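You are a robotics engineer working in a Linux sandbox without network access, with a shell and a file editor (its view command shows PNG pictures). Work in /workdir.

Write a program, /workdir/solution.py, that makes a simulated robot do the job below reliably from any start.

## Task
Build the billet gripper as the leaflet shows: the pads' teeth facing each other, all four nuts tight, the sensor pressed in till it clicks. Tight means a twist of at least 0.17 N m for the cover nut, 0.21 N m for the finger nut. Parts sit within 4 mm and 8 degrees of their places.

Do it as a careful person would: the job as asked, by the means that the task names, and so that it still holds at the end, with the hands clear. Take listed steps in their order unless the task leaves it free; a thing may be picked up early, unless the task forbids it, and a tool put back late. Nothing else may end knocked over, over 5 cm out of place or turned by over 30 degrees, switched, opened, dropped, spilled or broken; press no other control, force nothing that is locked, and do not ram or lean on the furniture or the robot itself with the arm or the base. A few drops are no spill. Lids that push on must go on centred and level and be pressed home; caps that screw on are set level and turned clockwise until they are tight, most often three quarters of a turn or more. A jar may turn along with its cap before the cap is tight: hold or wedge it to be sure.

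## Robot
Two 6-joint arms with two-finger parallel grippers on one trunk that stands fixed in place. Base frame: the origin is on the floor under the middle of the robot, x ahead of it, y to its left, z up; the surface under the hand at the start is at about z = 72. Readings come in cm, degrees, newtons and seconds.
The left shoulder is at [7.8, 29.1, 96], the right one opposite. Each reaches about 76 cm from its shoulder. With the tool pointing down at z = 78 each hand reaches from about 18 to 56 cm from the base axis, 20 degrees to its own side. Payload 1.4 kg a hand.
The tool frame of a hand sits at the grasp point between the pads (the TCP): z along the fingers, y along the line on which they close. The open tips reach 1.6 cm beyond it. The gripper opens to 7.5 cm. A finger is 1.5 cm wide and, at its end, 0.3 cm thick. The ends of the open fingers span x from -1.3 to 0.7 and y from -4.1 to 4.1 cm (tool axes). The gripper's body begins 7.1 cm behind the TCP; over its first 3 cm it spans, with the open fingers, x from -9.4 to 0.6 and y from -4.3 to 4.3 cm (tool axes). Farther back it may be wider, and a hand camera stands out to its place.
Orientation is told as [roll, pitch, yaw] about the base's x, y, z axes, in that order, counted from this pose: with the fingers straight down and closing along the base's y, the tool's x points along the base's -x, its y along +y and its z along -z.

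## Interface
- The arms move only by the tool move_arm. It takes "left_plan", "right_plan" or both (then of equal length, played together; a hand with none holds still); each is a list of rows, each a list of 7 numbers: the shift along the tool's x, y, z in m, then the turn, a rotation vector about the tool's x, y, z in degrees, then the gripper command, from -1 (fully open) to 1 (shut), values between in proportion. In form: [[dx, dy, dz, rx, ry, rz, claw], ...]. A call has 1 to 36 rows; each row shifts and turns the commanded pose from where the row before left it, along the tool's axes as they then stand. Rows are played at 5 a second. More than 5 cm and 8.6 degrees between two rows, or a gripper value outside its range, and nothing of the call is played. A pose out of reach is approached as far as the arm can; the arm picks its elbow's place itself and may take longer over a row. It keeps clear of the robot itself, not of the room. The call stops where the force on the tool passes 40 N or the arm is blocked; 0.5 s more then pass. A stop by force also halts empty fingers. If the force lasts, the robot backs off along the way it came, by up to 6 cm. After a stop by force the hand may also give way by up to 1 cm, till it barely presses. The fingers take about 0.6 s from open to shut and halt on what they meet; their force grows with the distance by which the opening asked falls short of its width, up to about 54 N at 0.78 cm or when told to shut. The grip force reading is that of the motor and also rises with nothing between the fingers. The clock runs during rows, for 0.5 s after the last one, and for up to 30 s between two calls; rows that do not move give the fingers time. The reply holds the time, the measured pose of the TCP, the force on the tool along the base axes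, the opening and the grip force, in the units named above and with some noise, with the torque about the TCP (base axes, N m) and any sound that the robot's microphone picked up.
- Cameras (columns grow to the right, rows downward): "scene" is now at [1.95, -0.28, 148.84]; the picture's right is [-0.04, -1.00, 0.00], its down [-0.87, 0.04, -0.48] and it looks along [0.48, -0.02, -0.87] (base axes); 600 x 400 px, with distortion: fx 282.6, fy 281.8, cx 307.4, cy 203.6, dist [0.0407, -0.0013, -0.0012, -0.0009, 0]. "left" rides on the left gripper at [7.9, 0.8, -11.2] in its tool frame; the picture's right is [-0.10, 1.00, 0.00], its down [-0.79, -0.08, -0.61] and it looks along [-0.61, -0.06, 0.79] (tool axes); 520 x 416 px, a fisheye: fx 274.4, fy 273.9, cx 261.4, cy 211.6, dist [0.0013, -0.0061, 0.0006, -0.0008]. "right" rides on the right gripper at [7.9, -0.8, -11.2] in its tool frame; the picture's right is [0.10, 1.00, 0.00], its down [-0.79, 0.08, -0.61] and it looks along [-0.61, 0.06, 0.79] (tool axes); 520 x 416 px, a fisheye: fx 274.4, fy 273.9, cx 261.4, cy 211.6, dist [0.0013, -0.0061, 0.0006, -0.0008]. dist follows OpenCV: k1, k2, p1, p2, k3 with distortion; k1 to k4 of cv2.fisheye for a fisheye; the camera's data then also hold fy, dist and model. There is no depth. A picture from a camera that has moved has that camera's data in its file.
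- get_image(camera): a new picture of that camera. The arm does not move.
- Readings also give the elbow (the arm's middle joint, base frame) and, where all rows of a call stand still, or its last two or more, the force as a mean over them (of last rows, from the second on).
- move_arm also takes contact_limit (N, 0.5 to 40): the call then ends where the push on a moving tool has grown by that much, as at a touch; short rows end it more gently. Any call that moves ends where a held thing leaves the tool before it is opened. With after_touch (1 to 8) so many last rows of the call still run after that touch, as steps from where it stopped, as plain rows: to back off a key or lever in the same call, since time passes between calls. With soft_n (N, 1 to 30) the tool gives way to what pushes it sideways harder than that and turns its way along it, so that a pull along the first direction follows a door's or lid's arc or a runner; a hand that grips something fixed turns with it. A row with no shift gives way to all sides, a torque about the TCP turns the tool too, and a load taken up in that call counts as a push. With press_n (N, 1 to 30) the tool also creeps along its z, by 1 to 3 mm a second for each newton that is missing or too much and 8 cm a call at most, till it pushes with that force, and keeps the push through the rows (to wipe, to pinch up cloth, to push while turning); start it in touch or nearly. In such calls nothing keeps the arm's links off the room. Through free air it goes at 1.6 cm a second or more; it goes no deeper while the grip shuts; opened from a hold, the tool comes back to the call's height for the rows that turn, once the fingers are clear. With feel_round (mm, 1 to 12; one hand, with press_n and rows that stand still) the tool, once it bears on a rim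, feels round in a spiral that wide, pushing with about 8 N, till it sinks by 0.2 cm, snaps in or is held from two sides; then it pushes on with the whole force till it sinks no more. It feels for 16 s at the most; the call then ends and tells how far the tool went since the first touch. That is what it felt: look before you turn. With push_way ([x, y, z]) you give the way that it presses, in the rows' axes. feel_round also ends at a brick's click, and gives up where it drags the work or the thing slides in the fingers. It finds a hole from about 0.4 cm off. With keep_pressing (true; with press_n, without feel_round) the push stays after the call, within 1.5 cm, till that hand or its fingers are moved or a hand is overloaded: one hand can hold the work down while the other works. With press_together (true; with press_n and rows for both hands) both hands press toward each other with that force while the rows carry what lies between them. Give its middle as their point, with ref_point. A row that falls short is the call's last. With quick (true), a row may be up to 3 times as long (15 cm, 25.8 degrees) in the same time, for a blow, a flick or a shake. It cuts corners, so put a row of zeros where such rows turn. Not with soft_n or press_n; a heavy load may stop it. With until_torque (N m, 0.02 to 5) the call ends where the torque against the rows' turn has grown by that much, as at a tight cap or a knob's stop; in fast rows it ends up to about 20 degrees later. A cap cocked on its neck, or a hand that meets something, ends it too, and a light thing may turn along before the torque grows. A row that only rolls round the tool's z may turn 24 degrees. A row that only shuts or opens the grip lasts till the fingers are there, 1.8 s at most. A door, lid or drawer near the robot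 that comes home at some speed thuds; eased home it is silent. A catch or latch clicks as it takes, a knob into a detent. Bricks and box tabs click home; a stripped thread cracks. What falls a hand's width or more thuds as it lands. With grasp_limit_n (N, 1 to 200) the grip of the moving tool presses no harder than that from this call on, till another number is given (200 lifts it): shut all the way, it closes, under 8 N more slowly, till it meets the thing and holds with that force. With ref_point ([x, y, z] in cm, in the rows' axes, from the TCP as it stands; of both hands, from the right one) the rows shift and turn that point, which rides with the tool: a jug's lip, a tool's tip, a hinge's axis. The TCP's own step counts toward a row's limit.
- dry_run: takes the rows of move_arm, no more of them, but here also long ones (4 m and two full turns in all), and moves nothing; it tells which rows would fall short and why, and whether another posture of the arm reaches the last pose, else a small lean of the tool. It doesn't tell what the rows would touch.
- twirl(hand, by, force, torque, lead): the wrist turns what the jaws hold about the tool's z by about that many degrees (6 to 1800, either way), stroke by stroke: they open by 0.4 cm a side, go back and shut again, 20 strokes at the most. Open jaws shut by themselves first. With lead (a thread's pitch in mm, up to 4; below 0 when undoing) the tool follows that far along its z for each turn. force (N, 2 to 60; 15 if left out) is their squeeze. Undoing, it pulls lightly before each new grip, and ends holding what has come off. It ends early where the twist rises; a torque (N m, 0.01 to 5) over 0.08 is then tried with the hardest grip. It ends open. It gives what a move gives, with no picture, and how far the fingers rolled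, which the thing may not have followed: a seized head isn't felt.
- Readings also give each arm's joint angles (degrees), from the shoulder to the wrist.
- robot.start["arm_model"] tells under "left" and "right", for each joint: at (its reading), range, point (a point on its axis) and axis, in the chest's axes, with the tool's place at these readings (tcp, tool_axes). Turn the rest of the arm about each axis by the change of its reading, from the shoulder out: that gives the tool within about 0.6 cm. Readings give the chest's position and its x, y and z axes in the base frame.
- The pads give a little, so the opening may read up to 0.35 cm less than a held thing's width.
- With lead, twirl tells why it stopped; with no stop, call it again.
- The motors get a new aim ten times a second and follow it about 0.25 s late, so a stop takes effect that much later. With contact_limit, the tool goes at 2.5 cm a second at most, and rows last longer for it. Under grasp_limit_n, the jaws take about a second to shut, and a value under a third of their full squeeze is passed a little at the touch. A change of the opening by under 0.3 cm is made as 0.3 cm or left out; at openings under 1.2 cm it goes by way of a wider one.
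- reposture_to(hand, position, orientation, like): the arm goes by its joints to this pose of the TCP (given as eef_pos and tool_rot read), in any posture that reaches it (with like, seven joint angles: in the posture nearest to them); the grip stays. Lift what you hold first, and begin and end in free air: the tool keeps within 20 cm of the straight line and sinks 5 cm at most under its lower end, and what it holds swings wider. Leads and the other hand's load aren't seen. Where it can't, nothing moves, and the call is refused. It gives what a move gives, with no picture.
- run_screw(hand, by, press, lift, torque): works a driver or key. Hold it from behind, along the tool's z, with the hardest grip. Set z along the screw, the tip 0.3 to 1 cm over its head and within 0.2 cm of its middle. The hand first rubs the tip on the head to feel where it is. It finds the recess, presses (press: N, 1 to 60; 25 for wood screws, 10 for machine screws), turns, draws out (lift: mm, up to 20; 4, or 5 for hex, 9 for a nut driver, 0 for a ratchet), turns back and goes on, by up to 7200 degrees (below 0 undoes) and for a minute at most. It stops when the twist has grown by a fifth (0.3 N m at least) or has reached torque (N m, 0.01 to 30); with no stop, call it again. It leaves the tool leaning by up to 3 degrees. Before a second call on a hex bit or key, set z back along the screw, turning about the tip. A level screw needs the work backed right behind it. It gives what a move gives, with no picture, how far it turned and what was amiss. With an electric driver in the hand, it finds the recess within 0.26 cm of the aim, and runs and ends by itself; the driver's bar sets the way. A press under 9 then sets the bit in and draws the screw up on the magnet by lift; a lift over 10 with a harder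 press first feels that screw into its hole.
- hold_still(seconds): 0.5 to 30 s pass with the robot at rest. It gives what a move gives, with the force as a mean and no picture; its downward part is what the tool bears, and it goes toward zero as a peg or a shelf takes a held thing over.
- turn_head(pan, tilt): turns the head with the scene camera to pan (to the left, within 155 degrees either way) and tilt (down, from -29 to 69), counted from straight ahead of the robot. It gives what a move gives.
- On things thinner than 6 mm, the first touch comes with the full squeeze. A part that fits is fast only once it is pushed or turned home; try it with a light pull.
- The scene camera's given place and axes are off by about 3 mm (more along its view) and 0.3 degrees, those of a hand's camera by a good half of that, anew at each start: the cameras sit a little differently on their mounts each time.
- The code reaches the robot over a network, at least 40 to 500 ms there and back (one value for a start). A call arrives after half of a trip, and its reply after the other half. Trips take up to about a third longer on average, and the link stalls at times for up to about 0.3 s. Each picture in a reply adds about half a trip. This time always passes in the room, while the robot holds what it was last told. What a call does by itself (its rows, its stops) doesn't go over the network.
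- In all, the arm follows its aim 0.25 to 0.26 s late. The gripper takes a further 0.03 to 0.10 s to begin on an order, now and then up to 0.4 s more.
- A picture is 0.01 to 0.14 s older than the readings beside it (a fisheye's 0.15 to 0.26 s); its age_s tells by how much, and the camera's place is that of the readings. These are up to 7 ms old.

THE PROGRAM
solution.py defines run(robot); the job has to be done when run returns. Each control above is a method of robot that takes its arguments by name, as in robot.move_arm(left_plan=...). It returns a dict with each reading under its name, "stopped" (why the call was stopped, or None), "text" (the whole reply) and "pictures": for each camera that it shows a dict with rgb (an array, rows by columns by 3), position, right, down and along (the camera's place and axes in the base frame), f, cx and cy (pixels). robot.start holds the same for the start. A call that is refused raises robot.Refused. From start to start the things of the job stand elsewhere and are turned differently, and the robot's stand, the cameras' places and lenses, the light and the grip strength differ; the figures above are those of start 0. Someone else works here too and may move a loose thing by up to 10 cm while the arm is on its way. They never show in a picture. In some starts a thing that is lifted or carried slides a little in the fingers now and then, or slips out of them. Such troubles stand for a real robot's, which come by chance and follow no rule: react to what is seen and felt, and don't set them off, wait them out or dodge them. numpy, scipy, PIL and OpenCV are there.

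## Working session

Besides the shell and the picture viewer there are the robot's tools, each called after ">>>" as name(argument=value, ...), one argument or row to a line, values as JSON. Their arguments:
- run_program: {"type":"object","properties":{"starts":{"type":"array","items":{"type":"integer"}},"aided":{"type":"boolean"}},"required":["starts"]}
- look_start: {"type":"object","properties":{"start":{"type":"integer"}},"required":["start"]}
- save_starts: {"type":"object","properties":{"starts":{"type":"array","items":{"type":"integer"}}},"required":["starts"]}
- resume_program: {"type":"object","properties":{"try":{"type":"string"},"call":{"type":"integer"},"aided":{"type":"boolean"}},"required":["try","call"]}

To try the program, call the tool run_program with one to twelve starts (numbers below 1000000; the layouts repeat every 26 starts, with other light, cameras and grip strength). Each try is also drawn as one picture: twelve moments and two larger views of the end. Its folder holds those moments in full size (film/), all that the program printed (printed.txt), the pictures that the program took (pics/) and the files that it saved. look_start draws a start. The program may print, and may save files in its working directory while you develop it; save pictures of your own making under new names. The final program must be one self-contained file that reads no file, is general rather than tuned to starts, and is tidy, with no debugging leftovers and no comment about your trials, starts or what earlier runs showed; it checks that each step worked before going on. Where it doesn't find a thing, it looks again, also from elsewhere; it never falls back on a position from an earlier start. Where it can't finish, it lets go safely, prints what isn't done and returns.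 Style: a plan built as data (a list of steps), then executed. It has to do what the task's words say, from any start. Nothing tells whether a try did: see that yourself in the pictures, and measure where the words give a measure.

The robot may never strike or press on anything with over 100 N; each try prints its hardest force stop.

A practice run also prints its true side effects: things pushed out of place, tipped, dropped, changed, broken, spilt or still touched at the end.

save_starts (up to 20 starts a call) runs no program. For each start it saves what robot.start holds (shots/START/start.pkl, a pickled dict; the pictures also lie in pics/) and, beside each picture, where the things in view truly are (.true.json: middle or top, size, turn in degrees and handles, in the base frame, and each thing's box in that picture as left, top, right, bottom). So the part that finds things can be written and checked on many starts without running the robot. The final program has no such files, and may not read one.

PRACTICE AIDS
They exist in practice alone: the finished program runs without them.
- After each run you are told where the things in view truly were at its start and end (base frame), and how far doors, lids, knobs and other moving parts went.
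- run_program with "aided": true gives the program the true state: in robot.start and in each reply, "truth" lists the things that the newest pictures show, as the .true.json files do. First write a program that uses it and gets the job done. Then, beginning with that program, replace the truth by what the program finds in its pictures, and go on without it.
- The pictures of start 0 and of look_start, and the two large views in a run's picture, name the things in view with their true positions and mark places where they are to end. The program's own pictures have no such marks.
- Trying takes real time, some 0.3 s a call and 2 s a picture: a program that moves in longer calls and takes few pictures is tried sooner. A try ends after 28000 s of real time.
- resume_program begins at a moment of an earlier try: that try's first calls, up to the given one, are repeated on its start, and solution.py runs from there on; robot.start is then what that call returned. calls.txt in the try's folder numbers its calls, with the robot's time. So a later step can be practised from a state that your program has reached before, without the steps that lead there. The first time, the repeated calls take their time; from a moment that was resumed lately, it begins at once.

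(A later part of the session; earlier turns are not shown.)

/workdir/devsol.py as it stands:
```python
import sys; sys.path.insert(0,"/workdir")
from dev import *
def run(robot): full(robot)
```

>>> run_program(
  starts=[141,142,143,144,145,146,147,148,149,150,151,152],
)

```text
start 141: the program ran to its end; ended at 2158 s after 1082 calls; force stops 0; side effects: none; picture: runs/085_start141/film.png
truly, at the start (base frame, cm): wedge piston middle [36.9, -14.4, 75.4], turned -85.0 degrees; cover plate middle [64.2, 20.9, 72.5], turned 34.0 degrees; jaw slider middle [40.1, -21.3, 74.8], turned -37.0 degrees; gripper finger middle [44.1, 32.6, 72.8], turned 129.0 degrees; toothed pad middle [33.0, -1.4, 72.8], turned 18.0 degrees; jaw slider middle [49.7, -29.7, 74.8], turned 136.0 degrees; gripper finger middle [45.9, 18.1, 72.8], turned 129.0 degrees; toothed pad middle [41.6, -48.2, 72.8], turned -134.0 degrees; cover nut middle [40.3, 1.5, 72.7], turned 42.0 degrees; finger nut middle [40.7, -31.1, 72.7], turned -177.0 degrees; cover nut middle [33.9, -26.7, 72.7], turned 84.0 degrees; finger nut middle [58.9, -46.9, 72.7], turned -23.0 degrees; jaw sensor middle [32.6, -35.2, 72.8], turned 156.0 degrees
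truly, at the end (base frame, cm): wedge piston middle [50.8, -5.9, 78.2], turned -76.0 degrees; cover plate middle [50.7, -5.9, 79.1], turned -90.0 degrees; jaw slider middle [50.7, -2.1, 79.4], turned -90.0 degrees; gripper finger middle [46.8, -2.1, 80.4], turned -91.0 degrees; toothed pad middle [43.1, -9.5, 80.9], turned 91.0 degrees; gripper finger middle [46.8, -9.8, 80.4], turned -90.0 degrees; toothed pad middle [43.1, -2.4, 80.9], turned -92.0 degrees; cover nut middle [50.8, 2.6, 80.3], turned 56.0 degrees; finger nut middle [50.7, -2.1, 81.9], turned -130.0 degrees; cover nut middle [50.8, -14.6, 80.3], turned 146.0 degrees; finger nut middle [50.7, -9.8, 81.9], turned 39.0 degrees; jaw sensor middle [46.7, -14.2, 78.8], turned 106.0 degrees; short billet middle [39.8, -62.5, 73.6], turned -87.0 degrees; short billet middle [39.8, -71.0, 73.6], turned -94.0 degrees; short billet middle [52.8, -62.5, 73.6], turned 88.0 degrees; short billet middle [52.8, -71.0, 73.6], turned -92.0 degrees
Done: piston.
Done: left slider.
Done: right slider.
Done: cover.
Done: left cover nut.
Done: right cover nut.
Done: left finger.
Trouble: the left hand was stopped on its way: stopped in row 15 (left hand): the held thing left the tool; the commanded pose is now the measured one.
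Done: right finger.
Done: left finger nut.
Done: right finger nut.
Done: left pad.
Done: right pad.
Done: sensor.

start 142: the program ran to its end; ended at 1997 s after 1027 calls; force stops 0; side effects: none; picture: runs/085_start142/film.png
truly, at the start (base frame, cm): wedge piston middle [28.1, 20.4, 75.4], turned -90.0 degrees; cover plate middle [58.9, 36.3, 72.5], turned -118.0 degrees; jaw slider middle [30.2, -3.4, 74.8], turned 121.0 degrees; gripper finger middle [30.6, 35.5, 72.8], turned -143.0 degrees; toothed pad middle [34.9, 4.6, 72.8], turned -30.0 degrees; jaw slider middle [40.6, -33.2, 74.8], turned 178.0 degrees; gripper finger middle [42.4, 33.5, 72.8], turned 96.0 degrees; toothed pad middle [34.4, -16.1, 72.8], turned 20.0 degrees; cover nut middle [62.7, -1.3, 72.7], turned 81.0 degrees; finger nut middle [37.8, 13.8, 72.7], turned 166.0 degrees; cover nut middle [52.3, -16.7, 72.7], turned -122.0 degrees; finger nut middle [58.9, -11.1, 72.7], turned 164.0 degrees; jaw sensor middle [73.4, -26.0, 72.8], turned 46.0 degrees; short billet middle [39.8, -47.5, 73.6], turned -87.0 degrees; short billet middle [39.8, -56.0, 73.6], turned -94.0 degrees; short billet middle [52.8, -47.5, 73.6], turned 88.0 degrees
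truly, at the end (base frame, cm): wedge piston middle [50.8, 9.1, 78.2], turned -65.0 degrees; cover plate middle [50.9, 9.0, 79.1], turned 90.0 degrees; jaw slider middle [50.8, 13.0, 79.4], turned -90.0 degrees; gripper finger middle [46.8, 13.0, 80.4], turned -90.0 degrees; toothed pad middle [43.2, 12.7, 80.9], turned -91.0 degrees; jaw slider middle [50.8, 5.0, 79.4], turned -89.0 degrees; gripper finger middle [46.8, 5.0, 80.4], turned -90.0 degrees; toothed pad middle [43.2, 5.3, 80.9], turned 88.0 degrees; cover nut middle [50.8, 0.4, 80.3], turned 73.0 degrees; finger nut middle [50.7, 13.0, 81.9], turned -169.0 degrees; cover nut middle [50.8, 17.6, 80.3], turned -45.0 degrees; finger nut middle [50.7, 5.0, 81.9], turned -174.0 degrees; jaw sensor middle [46.7, 0.8, 78.8], turned 104.0 degrees; short billet middle [39.8, -56.0, 73.6], turned -94.0 degrees; short billet middle [39.8, -47.5, 73.6], turned -87.0 degrees; short billet middle [52.8, -56.0, 73.6], turned -92.0 degrees
Done: piston.
Done: left slider.
Done: right slider.
Done: cover.
Done: left cover nut.
Done: right cover nut.
Done: left finger.
Done: right finger.
Done: left finger nut.
Done: right finger nut.
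Done: left pad.
Done: right pad.
Done: sensor.

start 143: the program ran to its end; ended at 2608 s after 1227 calls; force stops 0; side effects: none; picture: runs/085_start143/film.png
truly, at the start (base frame, cm): wedge piston middle [43.7, 28.4, 75.4], turned -3.0 degrees; cover plate middle [48.7, 50.3, 72.5], turned -65.0 degrees; jaw slider middle [57.4, -14.0, 74.8], turned 21.0 degrees; gripper finger middle [35.1, 12.5, 72.8], turned 73.0 degrees; toothed pad middle [34.7, -11.3, 72.8], turned -45.0 degrees; jaw slider middle [62.1, -26.2, 74.8], turned 46.0 degrees; gripper finger middle [36.7, 35.2, 72.8], turned 164.0 degrees; toothed pad middle [40.3, -18.6, 72.8], turned -34.0 degrees; cover nut middle [38.1, -29.4, 72.7], turned 89.0 degrees; finger nut middle [38.4, -4.3, 72.7], turned -40.0 degrees; cover nut middle [28.0, -20.2, 72.7], turned -166.0 degrees; finger nut middle [29.5, -25.8, 72.7], turned 69.0 degrees; jaw sensor middle [45.7, -4.3, 72.8], turned 3.0 degrees; short billet middle [39.8, -42.5, 73.6], turned -87.0 degrees; short billet middle [39.8, -51.0, 73.6], turned -94.0 degrees; short billet middle [52.8, -42.5, 73.6], turned 88.0 degrees
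truly, at the end (base frame, cm): wedge piston middle [50.8, 14.0, 78.2], turned -18.0 degrees; cover plate middle [50.8, 14.0, 79.1], turned 90.0 degrees; jaw slider middle [50.8, 10.0, 79.4], turned 91.0 degrees; gripper finger middle [46.8, 10.0, 80.4], turned -90.0 degrees; toothed pad middle [43.0, 17.7, 80.9], turned -92.0 degrees; jaw slider middle [50.8, 18.1, 79.4], turned -91.0 degrees; gripper finger middle [46.8, 18.1, 80.4], turned -91.0 degrees; toothed pad middle [43.2, 10.4, 80.9], turned 88.0 degrees; cover nut middle [50.8, 5.4, 80.3], turned 111.0 degrees; finger nut middle [50.7, 18.1, 81.9], turned 45.0 degrees; cover nut middle [50.8, 22.6, 80.3], turned -97.0 degrees; finger nut middle [50.7, 10.0, 81.9], turned 119.0 degrees; jaw sensor middle [46.7, 5.8, 78.8], turned 104.0 degrees; short billet middle [39.8, -51.0, 73.6], turned -94.0 degrees; short billet middle [39.8, -42.5, 73.6], turned -87.0 degrees; short billet middle [52.8, -51.0, 73.6], turned -92.0 degrees
Done: piston.
Done: left slider.
Done: right slider.
Done: cover.
Done: left cover nut.
Done: right cover nut.
Done: left finger.
Done: right finger.
Done: left finger nut.
Done: right finger nut.
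Done: left pad.
Done: right pad.
Done: sensor.

start 144: the program ran to its end; ended at 2434 s after 1148 calls; force stops 0; side effects: none; picture: runs/085_start144/film.png
truly, at the start (base frame, cm): wedge piston middle [35.3, 29.8, 75.4], turned 116.0 degrees; cover plate middle [55.4, 40.1, 72.5], turned 73.0 degrees; jaw slider middle [37.4, -0.2, 74.8], turned 6.0 degrees; gripper finger middle [39.3, 52.6, 72.8], turned 109.0 degrees; toothed pad middle [39.4, -27.0, 72.8], turned -115.0 degrees; jaw slider middle [54.2, -10.5, 74.8], turned -53.0 degrees; gripper finger middle [63.6, 21.3, 72.8], turned 32.0 degrees; toothed pad middle [29.5, 13.8, 72.8], turned 60.0 degrees; cover nut middle [36.9, 16.9, 72.7], turned -40.0 degrees; finger nut middle [40.1, -11.9, 72.7], turned -132.0 degrees; cover nut middle [64.0, -16.3, 72.7], turned 154.0 degrees; finger nut middle [62.8, -2.7, 72.7], turned 98.0 degrees; jaw sensor middle [40.5, 7.8, 72.8], turned -55.0 degrees; short billet middle [39.8, -42.5, 73.6], turned -87.0 degrees; short billet middle [39.8, -51.0, 73.6], turned -94.0 degrees; short billet middle [52.8, -42.5, 73.6], turned 88.0 degrees
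truly, at the end (base frame, cm): wedge piston middle [50.8, 14.1, 78.2], turned 101.0 degrees; cover plate middle [50.8, 14.0, 79.1], turned -90.0 degrees; jaw slider middle [50.8, 18.0, 79.4], turned 89.0 degrees; gripper finger middle [46.8, 18.1, 80.4], turned -91.0 degrees; toothed pad middle [43.1, 17.7, 80.9], turned -92.0 degrees; gripper finger middle [46.8, 10.1, 80.4], turned -92.0 degrees; toothed pad middle [43.2, 10.6, 80.9], turned 88.0 degrees; cover nut middle [50.8, 22.6, 80.3], turned 45.0 degrees; finger nut middle [50.7, 18.0, 81.9], turned -60.0 degrees; cover nut middle [50.8, 5.4, 80.3], turned 159.0 degrees; finger nut middle [50.7, 10.0, 81.9], turned 101.0 degrees; jaw sensor middle [46.7, 5.8, 78.8], turned 105.0 degrees; short billet middle [39.8, -51.0, 73.6], turned -94.0 degrees; short billet middle [39.8, -42.5, 73.6], turned -87.0 degrees; short billet middle [52.8, -51.0, 73.6], turned -92.0 degrees; short billet middle [52.8, -42.5, 73.6], turned 88.0 degrees
Done: piston.
Done: left slider.
Done: right slider.
Done: cover.
Done: left cover nut.
Done: right cover nut.
Done: left finger.
Done: right finger.
Done: left finger nut.
Done: right finger nut.
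Done: left pad.
Done: right pad.
Done: sensor.

start 145: the program ran to its end; ended at 2141 s after 1114 calls; force stops 0; side effects: none; picture: runs/085_start145/film.png
truly, at the start (base frame, cm): wedge piston middle [31.2, 31.7, 75.4], turned -16.0 degrees; cover plate middle [35.9, 50.2, 72.5], turned 168.0 degrees; jaw slider middle [74.9, -5.6, 74.8], turned -64.0 degrees; gripper finger middle [33.2, 12.2, 72.8], turned -52.0 degrees; toothed pad middle [54.1, 31.7, 72.8], turned 121.0 degrees; jaw slider middle [56.6, -4.8, 74.8], turned 82.0 degrees; gripper finger middle [52.7, 45.3, 72.8], turned -179.0 degrees; toothed pad middle [33.6, -7.7, 72.8], turned 27.0 degrees; cover nut middle [47.0, -13.7, 72.7], turned -18.0 degrees; finger nut middle [58.4, 8.2, 72.7], turned 38.0 degrees; cover nut middle [63.1, 14.0, 72.7], turned 20.0 degrees; finger nut middle [30.1, -24.1, 72.7], turned 115.0 degrees; jaw sensor middle [48.9, -4.4, 72.8], turned -100.0 degrees; short billet middle [39.8, -42.5, 73.6], turned -87.0 degrees; short billet middle [39.8, -51.0, 73.6], turned -94.0 degrees; short billet middle [52.8, -42.5, 73.6], turned 88.0 degrees
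truly, at the end (base frame, cm): wedge piston middle [50.7, 14.0, 78.2], turned -11.0 degrees; cover plate middle [50.8, 14.0, 79.1], turned 90.0 degrees; jaw slider middle [50.8, 10.0, 79.4], turned 89.0 degrees; gripper finger middle [46.8, 17.9, 80.4], turned -89.0 degrees; toothed pad middle [43.2, 10.5, 80.9], turned 88.0 degrees; jaw slider middle [50.8, 18.0, 79.4], turned 91.0 degrees; gripper finger middle [46.8, 10.0, 80.4], turned -91.0 degrees; toothed pad middle [43.1, 17.5, 80.9], turned -92.0 degrees; cover nut middle [50.8, 22.6, 80.3], turned 14.0 degrees; finger nut middle [50.7, 18.0, 81.9], turned 59.0 degrees; cover nut middle [50.8, 5.4, 80.3], turned 36.0 degrees; finger nut middle [50.7, 10.0, 81.9], turned 162.0 degrees; jaw sensor middle [46.7, 5.8, 78.8], turned 101.0 degrees; short billet middle [39.8, -51.0, 73.6], turned -94.0 degrees; short billet middle [39.8, -42.5, 73.6], turned -87.0 degrees; short billet middle [52.8, -51.0, 73.6], turned -92.0 degrees
Done: piston.
Done: left slider.
Done: right slider.
Done: cover.
Done: left cover nut.
Done: right cover nut.
Done: left finger.
Done: right finger.
Done: left finger nut.
Done: right finger nut.
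Done: left pad.
Done: right pad.
Done: sensor.

start 146: the program ran to its end; ended at 2245 s after 1087 calls; force stops 0; side effects: none; picture: runs/085_start146/film.png
truly, at the start (base frame, cm): wedge piston middle [52.3, -17.0, 75.4], turned 143.0 degrees; cover plate middle [75.2, -12.7, 72.5], turned 9.0 degrees; jaw slider middle [17.2, -57.7, 74.8], turned 42.0 degrees; gripper finger middle [64.2, 3.9, 72.8], turned -145.0 degrees; toothed pad middle [41.9, -58.7, 72.8], turned -70.0 degrees; jaw slider middle [59.6, -42.5, 74.8], turned -138.0 degrees; gripper finger middle [59.5, -5.8, 72.8], turned -125.0 degrees; toothed pad middle [21.5, -40.6, 72.8], turned 89.0 degrees; cover nut middle [31.4, -35.2, 72.7], turned -50.0 degrees; finger nut middle [48.3, -53.4, 72.7], turned 92.0 degrees; cover nut middle [41.6, -48.2, 72.7], turned 95.0 degrees; finger nut middle [31.0, -60.8, 72.7], turned 155.0 degrees; jaw sensor middle [34.4, -41.6, 72.8], turned -115.0 degrees; short billet middle [5.2, -65.3, 73.6], turned -132.0 degrees; short billet middle [14.4, -74.5, 73.6], turned 43.0 degrees; short billet middle [-0.8, -71.3, 73.6], turned -139.0 degrees
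truly, at the end (base frame, cm): wedge piston middle [53.0, -33.1, 78.2], turned 129.0 degrees; cover plate middle [52.9, -33.1, 79.1], turned 45.0 degrees; gripper finger middle [47.3, -33.0, 80.4], turned -136.0 degrees; toothed pad middle [50.0, -25.1, 80.9], turned -138.0 degrees; jaw slider middle [50.0, -35.9, 79.4], turned -136.0 degrees; gripper finger middle [52.8, -27.5, 80.4], turned -136.0 degrees; toothed pad middle [45.0, -30.1, 80.9], turned 43.0 degrees; cover nut middle [46.8, -39.2, 80.3], turned 10.0 degrees; finger nut middle [50.0, -35.9, 81.9], turned 165.0 degrees; cover nut middle [59.0, -27.0, 80.3], turned 126.0 degrees; finger nut middle [55.5, -30.3, 81.9], turned -142.0 degrees; jaw sensor middle [44.2, -36.0, 78.8], turned 62.0 degrees; short billet middle [5.2, -65.3, 73.6], turned -132.0 degrees; short billet middle [14.4, -74.5, 73.6], turned 43.0 degrees; short billet middle [-0.8, -71.3, 73.6], turned -139.0 degrees; short billet middle [8.4, -80.5, 73.6], turned -137.0 degrees
Done: piston.
Done: left slider.
Done: right slider.
Done: cover.
Done: left cover nut.
Done: right cover nut.
Done: left finger.
Done: right finger.
Done: left finger nut.
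Done: right finger nut.
Done: left pad.
Done: right pad.
Done: sensor.

start 147: the program ran to its end; ended at 2202 s after 1062 calls; force stops 0; side effects: none; picture: runs/085_start147/film.png
truly, at the start (base frame, cm): wedge piston middle [60.7, 2.0, 75.4], turned 76.0 degrees; cover plate middle [57.0, 32.7, 72.5], turned -70.0 degrees; jaw slider middle [48.7, -16.7, 74.8], turned -62.0 degrees; gripper finger middle [37.1, 42.2, 72.8], turned -161.0 degrees; toothed pad middle [32.8, -32.9, 72.8], turned -107.0 degrees; jaw slider middle [35.0, -18.1, 74.8], turned -121.0 degrees; gripper finger middle [39.3, 25.6, 72.8], turned -68.0 degrees; toothed pad middle [63.2, 16.8, 72.8], turned 13.0 degrees; cover nut middle [37.2, 12.5, 72.7], turned -8.0 degrees; finger nut middle [54.8, -14.4, 72.7], turned -39.0 degrees; cover nut middle [62.1, -3.2, 72.7], turned -41.0 degrees; finger nut middle [38.5, -28.7, 72.7], turned -77.0 degrees; jaw sensor middle [58.6, -8.3, 72.8], turned -76.0 degrees; short billet middle [39.8, -47.5, 73.6], turned -87.0 degrees; short billet middle [39.8, -56.0, 73.6], turned -94.0 degrees; short billet middle [52.8, -47.5, 73.6], turned 88.0 degrees
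truly, at the end (base frame, cm): wedge piston middle [50.9, 8.9, 78.2], turned 76.0 degrees; cover plate middle [50.9, 9.0, 79.1], turned -90.0 degrees; gripper finger middle [46.8, 5.1, 80.4], turned -91.0 degrees; toothed pad middle [43.2, 12.6, 80.9], turned -91.0 degrees; jaw slider middle [50.8, 13.0, 79.4], turned -91.0 degrees; gripper finger middle [46.8, 13.0, 80.4], turned -90.0 degrees; toothed pad middle [43.2, 5.6, 80.9], turned 89.0 degrees; cover nut middle [50.8, 17.6, 80.3], turned 57.0 degrees; finger nut middle [50.7, 13.0, 81.9], turned -28.0 degrees; cover nut middle [50.8, 0.4, 80.3], turned -29.0 degrees; finger nut middle [50.7, 5.1, 81.9], turned -54.0 degrees; jaw sensor middle [46.7, 0.8, 78.8], turned 123.0 degrees; short billet middle [39.8, -56.0, 73.6], turned -94.0 degrees; short billet middle [39.8, -47.5, 73.6], turned -87.0 degrees; short billet middle [52.8, -56.0, 73.6], turned -92.0 degrees; short billet middle [52.8, -47.5, 73.6], turned 88.0 degrees
Done: piston.
Done: left slider.
Done: right slider.
Done: cover.
Done: left cover nut.
Done: right cover nut.
Done: left finger.
Done: right finger.
Done: left finger nut.
Done: right finger nut.
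Done: left pad.
Done: right pad.
Trouble: the right hand was stopped on its way: stopped in row 10 (right hand): the held thing left the tool; the commanded pose is now the measured one.
Done: sensor.

start 148: the program ran to its end; ended at 2939 s after 1411 calls; force stops 0; side effects: none; picture: runs/085_start148/film.png
truly, at the start (base frame, cm): wedge piston middle [46.8, 6.6, 75.4], turned -66.0 degrees; cover plate middle [53.6, 30.9, 72.5], turned 45.0 degrees; jaw slider middle [50.4, -28.5, 74.8], turned -124.0 degrees; gripper finger middle [42.2, -3.1, 72.8], turned -48.0 degrees; toothed pad middle [49.0, -19.0, 72.8], turned 64.0 degrees; jaw slider middle [39.7, -36.6, 74.8], turned 18.0 degrees; gripper finger middle [40.5, 13.6, 72.8], turned 172.0 degrees; toothed pad middle [63.3, -39.5, 72.8], turned 107.0 degrees; cover nut middle [48.0, -37.0, 72.7], turned 65.0 degrees; finger nut middle [53.6, -2.3, 72.7], turned 55.0 degrees; cover nut middle [70.2, -12.4, 72.7], turned -66.0 degrees; finger nut middle [38.8, -20.8, 72.7], turned -69.0 degrees; jaw sensor middle [45.0, -12.7, 72.8], turned 107.0 degrees; short billet middle [49.8, -57.5, 73.6], turned -87.0 degrees; short billet middle [49.8, -66.0, 73.6], turned -94.0 degrees; short billet middle [62.8, -57.5, 73.6], turned 88.0 degrees
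truly, at the end (base frame, cm): wedge piston middle [60.9, -1.1, 78.2], turned -64.0 degrees; cover plate middle [60.9, -1.0, 79.1], turned 90.0 degrees; jaw slider middle [60.8, 3.1, 79.4], turned -90.0 degrees; gripper finger middle [56.8, -5.1, 80.4], turned -90.0 degrees; toothed pad middle [53.0, -4.7, 80.9], turned 88.0 degrees; jaw slider middle [60.8, -5.1, 79.4], turned 91.0 degrees; gripper finger middle [56.8, 3.0, 80.4], turned -89.0 degrees; toothed pad middle [53.1, 2.6, 80.9], turned -90.0 degrees; cover nut middle [60.8, -9.6, 80.3], turned 82.0 degrees; finger nut middle [60.7, 3.1, 81.9], turned 105.0 degrees; cover nut middle [60.8, 7.6, 80.3], turned -64.0 degrees; finger nut middle [60.7, -5.1, 81.9], turned -71.0 degrees; jaw sensor middle [56.7, -9.2, 78.8], turned 105.0 degrees; short billet middle [49.8, -57.5, 73.6], turned -87.0 degrees; short billet middle [49.8, -66.0, 73.6], turned -94.0 degrees
Done: piston.
Done: left slider.
Done: right slider.
Done: cover.
Done: left cover nut.
Done: right cover nut.
Done: left finger.
Done: right finger.
Done: left finger nut.
Done: right finger nut.
Done: left pad.
Done: right pad.
Done: sensor.

start 149: the program ran to its end; ended at 2146 s after 998 calls; force stops 0; side effects: none; picture: runs/085_start149/film.png
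truly, at the start (base frame, cm): wedge piston middle [38.2, 29.9, 75.4], turned 68.0 degrees; cover plate middle [57.8, 30.2, 72.5], turned -52.0 degrees; jaw slider middle [53.0, -6.8, 74.8], turned -7.0 degrees; gripper finger middle [41.0, 53.9, 72.8], turned -120.0 degrees; toothed pad middle [33.9, -21.9, 72.8], turned 137.0 degrees; jaw slider middle [60.2, -20.1, 74.8], turned 65.0 degrees; gripper finger middle [50.3, 46.3, 72.8], turned 86.0 degrees; toothed pad middle [29.0, -4.3, 72.8], turned 105.0 degrees; cover nut middle [60.0, 5.4, 72.7], turned 104.0 degrees; finger nut middle [59.4, -4.4, 72.7], turned 9.0 degrees; cover nut middle [36.7, 21.3, 72.7], turned -114.0 degrees; finger nut middle [34.8, 2.2, 72.7], turned -136.0 degrees; jaw sensor middle [44.2, -6.2, 72.8], turned -45.0 degrees; short billet middle [39.8, -42.5, 73.6], turned -87.0 degrees; short billet middle [39.8, -51.0, 73.6], turned -94.0 degrees; short billet middle [52.8, -42.5, 73.6], turned 88.0 degrees
truly, at the end (base frame, cm): wedge piston middle [50.8, 14.1, 78.2], turned 54.0 degrees; cover plate middle [50.8, 14.0, 79.1], turned -90.0 degrees; jaw slider middle [50.8, 18.0, 79.4], turned -89.0 degrees; gripper finger middle [46.8, 17.9, 80.4], turned -89.0 degrees; toothed pad middle [43.0, 10.5, 80.9], turned 89.0 degrees; jaw slider middle [50.7, 10.2, 79.4], turned 90.0 degrees; gripper finger middle [46.8, 10.2, 80.4], turned -90.0 degrees; toothed pad middle [43.1, 17.4, 80.9], turned -91.0 degrees; cover nut middle [50.8, 5.4, 80.3], turned 80.0 degrees; finger nut middle [50.7, 10.2, 81.9], turned 12.0 degrees; cover nut middle [50.8, 22.6, 80.3], turned -61.0 degrees; finger nut middle [50.7, 18.0, 81.9], turned -63.0 degrees; jaw sensor middle [46.7, 5.8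, 78.8], turned 106.0 degrees; short billet middle [39.8, -51.0, 73.6], turned -94.0 degrees; short billet middle [39.8, -42.5, 73.6], turned -87.0 degrees; short billet middle [52.8, -51.0, 73.6], turned -92.0 degrees
Done: piston.
Done: left slider.
Done: right slider.
Done: cover.
Done: left cover nut.
Done: right cover nut.
Done: left finger.
Done: right finger.
Done: left finger nut.
Done: right finger nut.
Done: left pad.
Done: right pad.
Done: sensor.

start 150: the program ran to its end; ended at 2741 s after 1244 calls; force stops 0; side effects: none; picture: runs/085_start150/film.png
truly, at the start (base frame, cm): wedge piston middle [64.4, -6.5, 75.4], turned 73.0 degrees; cover plate middle [66.4, 32.6, 72.5], turned -27.0 degrees; jaw slider middle [35.5, -8.1, 74.8], turned -85.0 degrees; gripper finger middle [36.6, 13.8, 72.8], turned -32.0 degrees; toothed pad middle [51.2, -18.5, 72.8], turned -115.0 degrees; jaw slider middle [65.3, 3.0, 74.8], turned -109.0 degrees; gripper finger middle [62.2, 15.2, 72.8], turned 69.0 degrees; toothed pad middle [42.8, 0.8, 72.8], turned -94.0 degrees; cover nut middle [32.0, 0.4, 72.7], turned -159.0 degrees; finger nut middle [53.0, -27.6, 72.7], turned -178.0 degrees; cover nut middle [41.7, -26.7, 72.7], turned -38.0 degrees; finger nut middle [65.1, -13.3, 72.7], turned 154.0 degrees; jaw sensor middle [32.9, -19.3, 72.8], turned -117.0 degrees
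truly, at the end (base frame, cm): wedge piston middle [50.8, 4.0, 78.2], turned 81.0 degrees; cover plate middle [50.9, 4.1, 79.1], turned -90.0 degrees; jaw slider middle [50.8, 7.8, 79.4], turned -91.0 degrees; gripper finger middle [46.8, 7.8, 80.4], turned -91.0 degrees; toothed pad middle [43.1, 0.5, 80.9], turned 90.0 degrees; gripper finger middle [46.8, 0.0, 80.4], turned -91.0 degrees; toothed pad middle [43.1, 7.5, 80.9], turned -92.0 degrees; cover nut middle [50.8, 12.6, 80.3], turned -101.0 degrees; finger nut middle [50.7, 7.8, 81.9], turned -163.0 degrees; cover nut middle [50.8, -4.6, 80.3], turned -7.0 degrees; finger nut middle [50.7, 0.0, 81.9], turned -179.0 degrees; jaw sensor middle [46.7, -4.2, 78.8], turned 106.0 degrees; short billet middle [39.8, -52.5, 73.6], turned -87.0 degrees; short billet middle [39.8, -61.0, 73.6], turned -94.0 degrees; short billet middle [52.8, -52.5, 73.6], turned 88.0 degrees; short billet middle [52.8, -61.0, 73.6], turned -92.0 degrees
Trouble: the left hand was stopped: stopped in row 6 (left hand): the held thing left the tool; the commanded pose is now the measured one.
Trouble: the right hand was stopped on its way: stopped in row 7 (right hand): the held thing left the tool; the commanded pose is now the measured one.
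Done: piston.
Done: left slider.
Done: right slider.
Done: cover.
Done: left cover nut.
Done: right cover nut.
Done: left finger.
Trouble: the left hand was stopped on its way: stopped in row 16 (left hand): the held thing left the tool; the commanded pose is now the measured one.
Done: right finger.
Done: left finger nut.
Done: right finger nut.
Done: left pad.
Trouble: the left hand was stopped: stopped in row 6 (left hand): the held thing left the tool; the commanded pose is now the measured one.
Done: right pad.
Done: sensor.

start 151: the program ran to its end; ended at 2171 s after 1278 calls; force stops 0; side effects: none; picture: runs/085_start151/film.png
truly, at the start (base frame, cm): wedge piston middle [36.2, -14.4, 75.4], turned -163.0 degrees; cover plate middle [65.1, 25.3, 72.5], turned 160.0 degrees; jaw slider middle [37.6, -21.1, 74.8], turned 156.0 degrees; gripper finger middle [42.6, 33.3, 72.8], turned 88.0 degrees; toothed pad middle [56.1, -37.9, 72.8], turned 58.0 degrees; jaw slider middle [45.6, 1.4, 74.8], turned 69.0 degrees; gripper finger middle [40.7, 18.8, 72.8], turned 132.0 degrees; toothed pad middle [44.9, -22.3, 72.8], turned -151.0 degrees; cover nut middle [54.6, -28.0, 72.7], turned -144.0 degrees; finger nut middle [43.3, -35.1, 72.7], turned 137.0 degrees; cover nut middle [45.4, -8.7, 72.7], turned -66.0 degrees; finger nut middle [38.7, -3.5, 72.7], turned -74.0 degrees; jaw sensor middle [46.4, -42.4, 72.8], turned -163.0 degrees; short billet middle [44.8, -57.5, 73.6], turned -87.0 degrees
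truly, at the end (base frame, cm): wedge piston middle [55.8, -1.0, 78.2], turned -163.0 degrees; cover plate middle [55.9, -1.0, 79.1], turned 90.0 degrees; gripper finger middle [51.8, -5.0, 80.4], turned -91.0 degrees; toothed pad middle [48.1, -4.5, 80.9], turned 88.0 degrees; jaw slider middle [55.8, 2.8, 79.4], turned 90.0 degrees; gripper finger middle [51.9, 2.8, 80.4], turned -90.0 degrees; toothed pad middle [48.1, 2.4, 80.9], turned -91.0 degrees; cover nut middle [55.8, -9.6, 80.3], turned -120.0 degrees; finger nut middle [55.7, -5.0, 81.9], turned 172.0 degrees; cover nut middle [55.8, 7.6, 80.3], turned -41.0 degrees; finger nut middle [55.7, 2.8, 81.9], turned -64.0 degrees; jaw sensor middle [51.7, -9.2, 78.8], turned 107.0 degrees; short billet middle [44.8, -57.5, 73.6], turned -87.0 degrees; short billet middle [44.8, -66.0, 73.6], turned -94.0 degrees; short billet middle [57.8, -57.5, 73.6], turned 88.0 degrees
Done: piston.
Done: left slider.
Done: right slider.
Done: cover.
Done: left cover nut.
Done: right cover nut.
Done: left finger.
Done: right finger.
Done: left finger nut.
Done: right finger nut.
Done: left pad.
Done: right pad.
Done: sensor.

start 152: the program ran to its end; ended at 1946 s after 1047 calls; force stops 0; side effects: none; picture: runs/085_start152/film.png
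truly, at the start (base frame, cm): wedge piston middle [33.2, 22.3, 75.4], turned -24.0 degrees; cover plate middle [56.3, 38.8, 72.5], turned 71.0 degrees; jaw slider middle [41.7, -4.7, 74.8], turned -55.0 degrees; gripper finger middle [36.4, 11.8, 72.8], turned 59.0 degrees; toothed pad middle [59.6, -27.5, 72.8], turned 89.0 degrees; jaw slider middle [31.4, -28.5, 74.8], turned 169.0 degrees; gripper finger middle [56.9, 24.6, 72.8], turned 88.0 degrees; toothed pad middle [40.8, -20.8, 72.8], turned 175.0 degrees; cover nut middle [58.7, -10.7, 72.7], turned 144.0 degrees; finger nut middle [33.2, -17.0, 72.7], turned -111.0 degrees; cover nut middle [27.7, 4.6, 72.7], turned 96.0 degrees; finger nut middle [34.1, 1.5, 72.7], turned 41.0 degrees; jaw sensor middle [48.1, -8.1, 72.8], turned 17.0 degrees; short billet middle [39.8, -47.5, 73.6], turned -87.0 degrees; short billet middle [39.8, -56.0, 73.6], turned -94.0 degrees; short billet middle [52.8, -47.5, 73.6], turned 88.0 degrees
truly, at the end (base frame, cm): wedge piston middle [50.8, 9.0, 78.2], turned -39.0 degrees; cover plate middle [50.8, 9.0, 79.1], turned -90.0 degrees; jaw slider middle [50.8, 13.1, 79.4], turned -91.0 degrees; gripper finger middle [46.8, 13.1, 80.4], turned -91.0 degrees; toothed pad middle [43.2, 5.4, 80.9], turned 88.0 degrees; jaw slider middle [50.8, 5.0, 79.4], turned 91.0 degrees; gripper finger middle [46.8, 5.0, 80.4], turned -90.0 degrees; toothed pad middle [43.1, 12.8, 80.9], turned -91.0 degrees; cover nut middle [50.8, 0.4, 80.3], turned 145.0 degrees; finger nut middle [50.7, 5.0, 81.9], turned -68.0 degrees; cover nut middle [50.8, 17.6, 80.3], turned -174.0 degrees; finger nut middle [50.7, 13.1, 81.9], turned 93.0 degrees; jaw sensor middle [46.7, 0.8,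 78.8], turned 108.0 degrees; short billet middle [39.8, -56.0, 73.6], turned -94.0 degrees; short billet middle [39.8, -47.5, 73.6], turned -87.0 degrees; short billet middle [52.8, -56.0, 73.6], turned -92.0 degrees
Done: piston.
Done: left slider.
Done: right slider.
Done: cover.
Done: left cover nut.
Done: right cover nut.
Done: left finger.
Done: right finger.
Done: left finger nut.
Done: right finger nut.
Done: left pad.
Done: right pad.
Done: sensor.
```

```bash
cd /workdir && cp solution.py final_085.py && cp -r src src_085 && ls runs/085_start150 | head
```

```text
calls.txt
film
film.png
pics
printed.txt
solution.py
```

View /workdir/runs/085_start150/film.png

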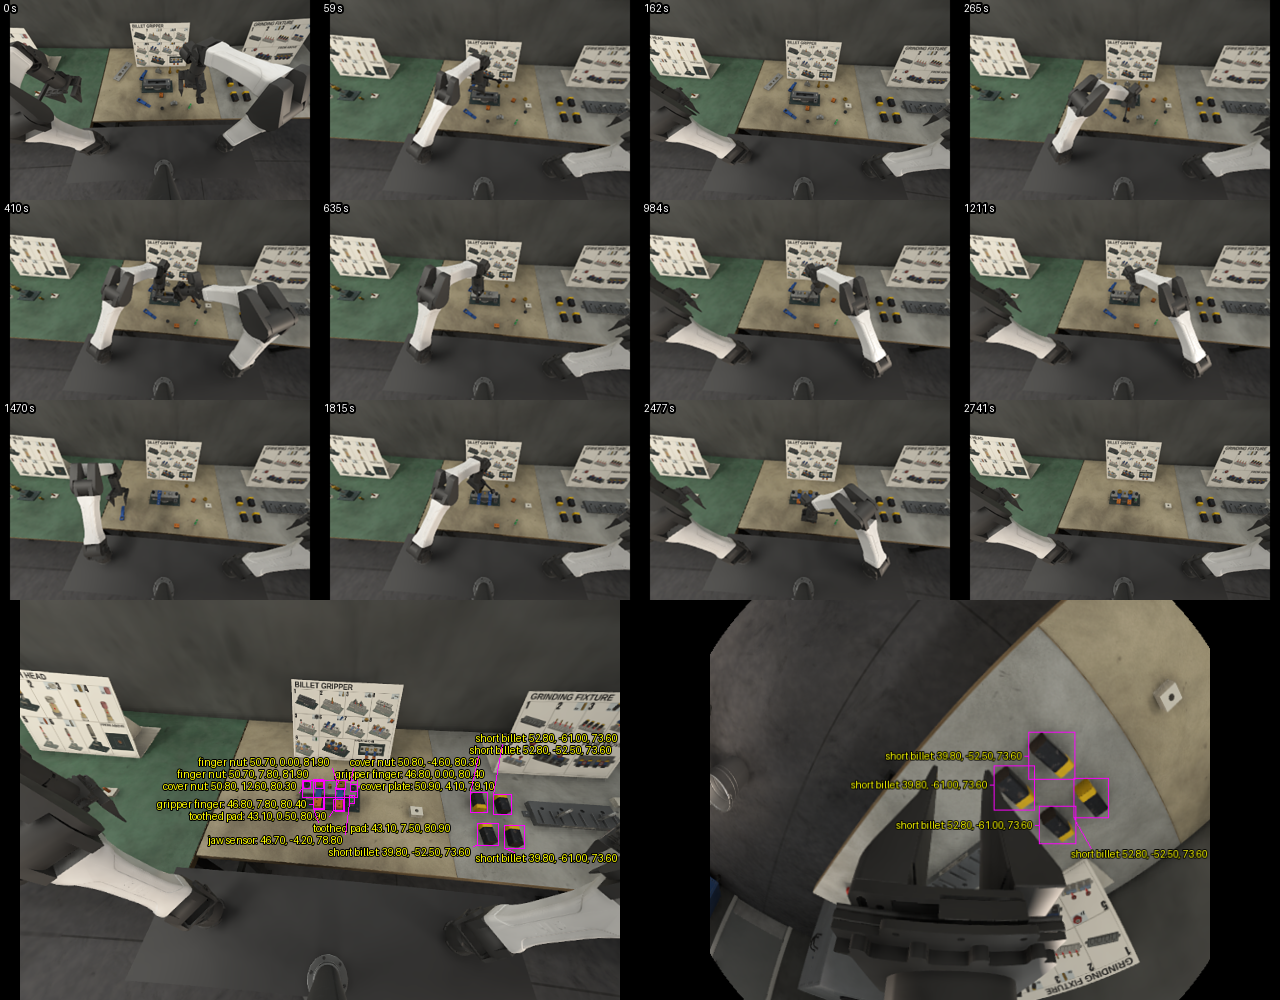

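```bash
cd /workdir && grep -n "def sensor_shape" -A14 src/2_shapes*.py; grep -n "^SENSOR" -A4 src/2_shapes*.py; grep -n "def piston_shape" -A10 src/2_shapes*.py; cp devsol.py solution.py
```

```text
199:def sensor_shape():
200-    """z runs from the end that goes into the bracket to the metal tip."""
201-    s = Shape(0.12)
202-    s.rod('green', 0.58, 0.05, 1.78)
203-    s.rod('grey', 0.83, 1.78, 2.15)
204-    s.rod('green', 0.69, 2.15, 4.32)
205-    s.rod('grey', 0.45, 4.32, 5.05)
206-    return s
207-
208-
209-FINGER_OUTLINE = np.array([(0.7, -6.3, 2.45), (0.7, -5.5, 2.45), (0.7, -3, 1.3), (0.7, -1, 0.7), (0.7, 1.1, 0.35),
210-                           (0.45, 1.6, 0.3), (-0.5, 1.6, 0.3), (-1.3, 0.9, 0.35), (-3.4, -1, 0.7),
211-                           (-5.6, -3, 1.3), (-8.4, -5.5, 2.45), (-9, -6.3, 2.45)])
212-
213-
304:SENSOR = Kind('sensor', sensor_shape(), 1, ROUND, 0.15, [turn('y', 94)], lean=3, proof=0.53, grips=[
305-    Grip((0, 0, 3.3), 0, 1.42), *(Grip((0, 0, 3.3), 0, 1.42, 2 + abs(skew) / 20, skew, None) for skew in (-45, -25, 25, 45)),
306-    *(Grip((0, 0, z), 0, width, 6 + abs(skew) / 20, skew, None) for z, width in ((0.4, 1.16), (4.75, 0.9)) for skew in (-40, -20, 0, 20, 40)),
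307-    *(Grip((-0.35, y, 2.55), 0, 5.0, 5 + abs(skew) / 10, skew, None, True) for y in (0.4, -0.4) for skew in (-24, -12, 0, 12, 24))])
308-PARTS = (PISTON, SLIDER, COVER, COVER_NUT, FINGER, FINGER_NUT, PAD, SENSOR)
136:def piston_shape():
137-    s = Shape()
138-    s.rod('yellow', 1.25, 0, 1.5)
139-    s.rod('yellow', 1.25, 1.5, 3.5, taper=0.675, rims='')
140-    s.rod('yellow', 0.575, 3.5, 6.62, rims='')
141-    s.rod('yellow', 0.575, 6.62, 6.8, taper=0.1, rims='top')
142-    return s
143-
144-
145-def slider_shape():
146-    s = Shape()
```

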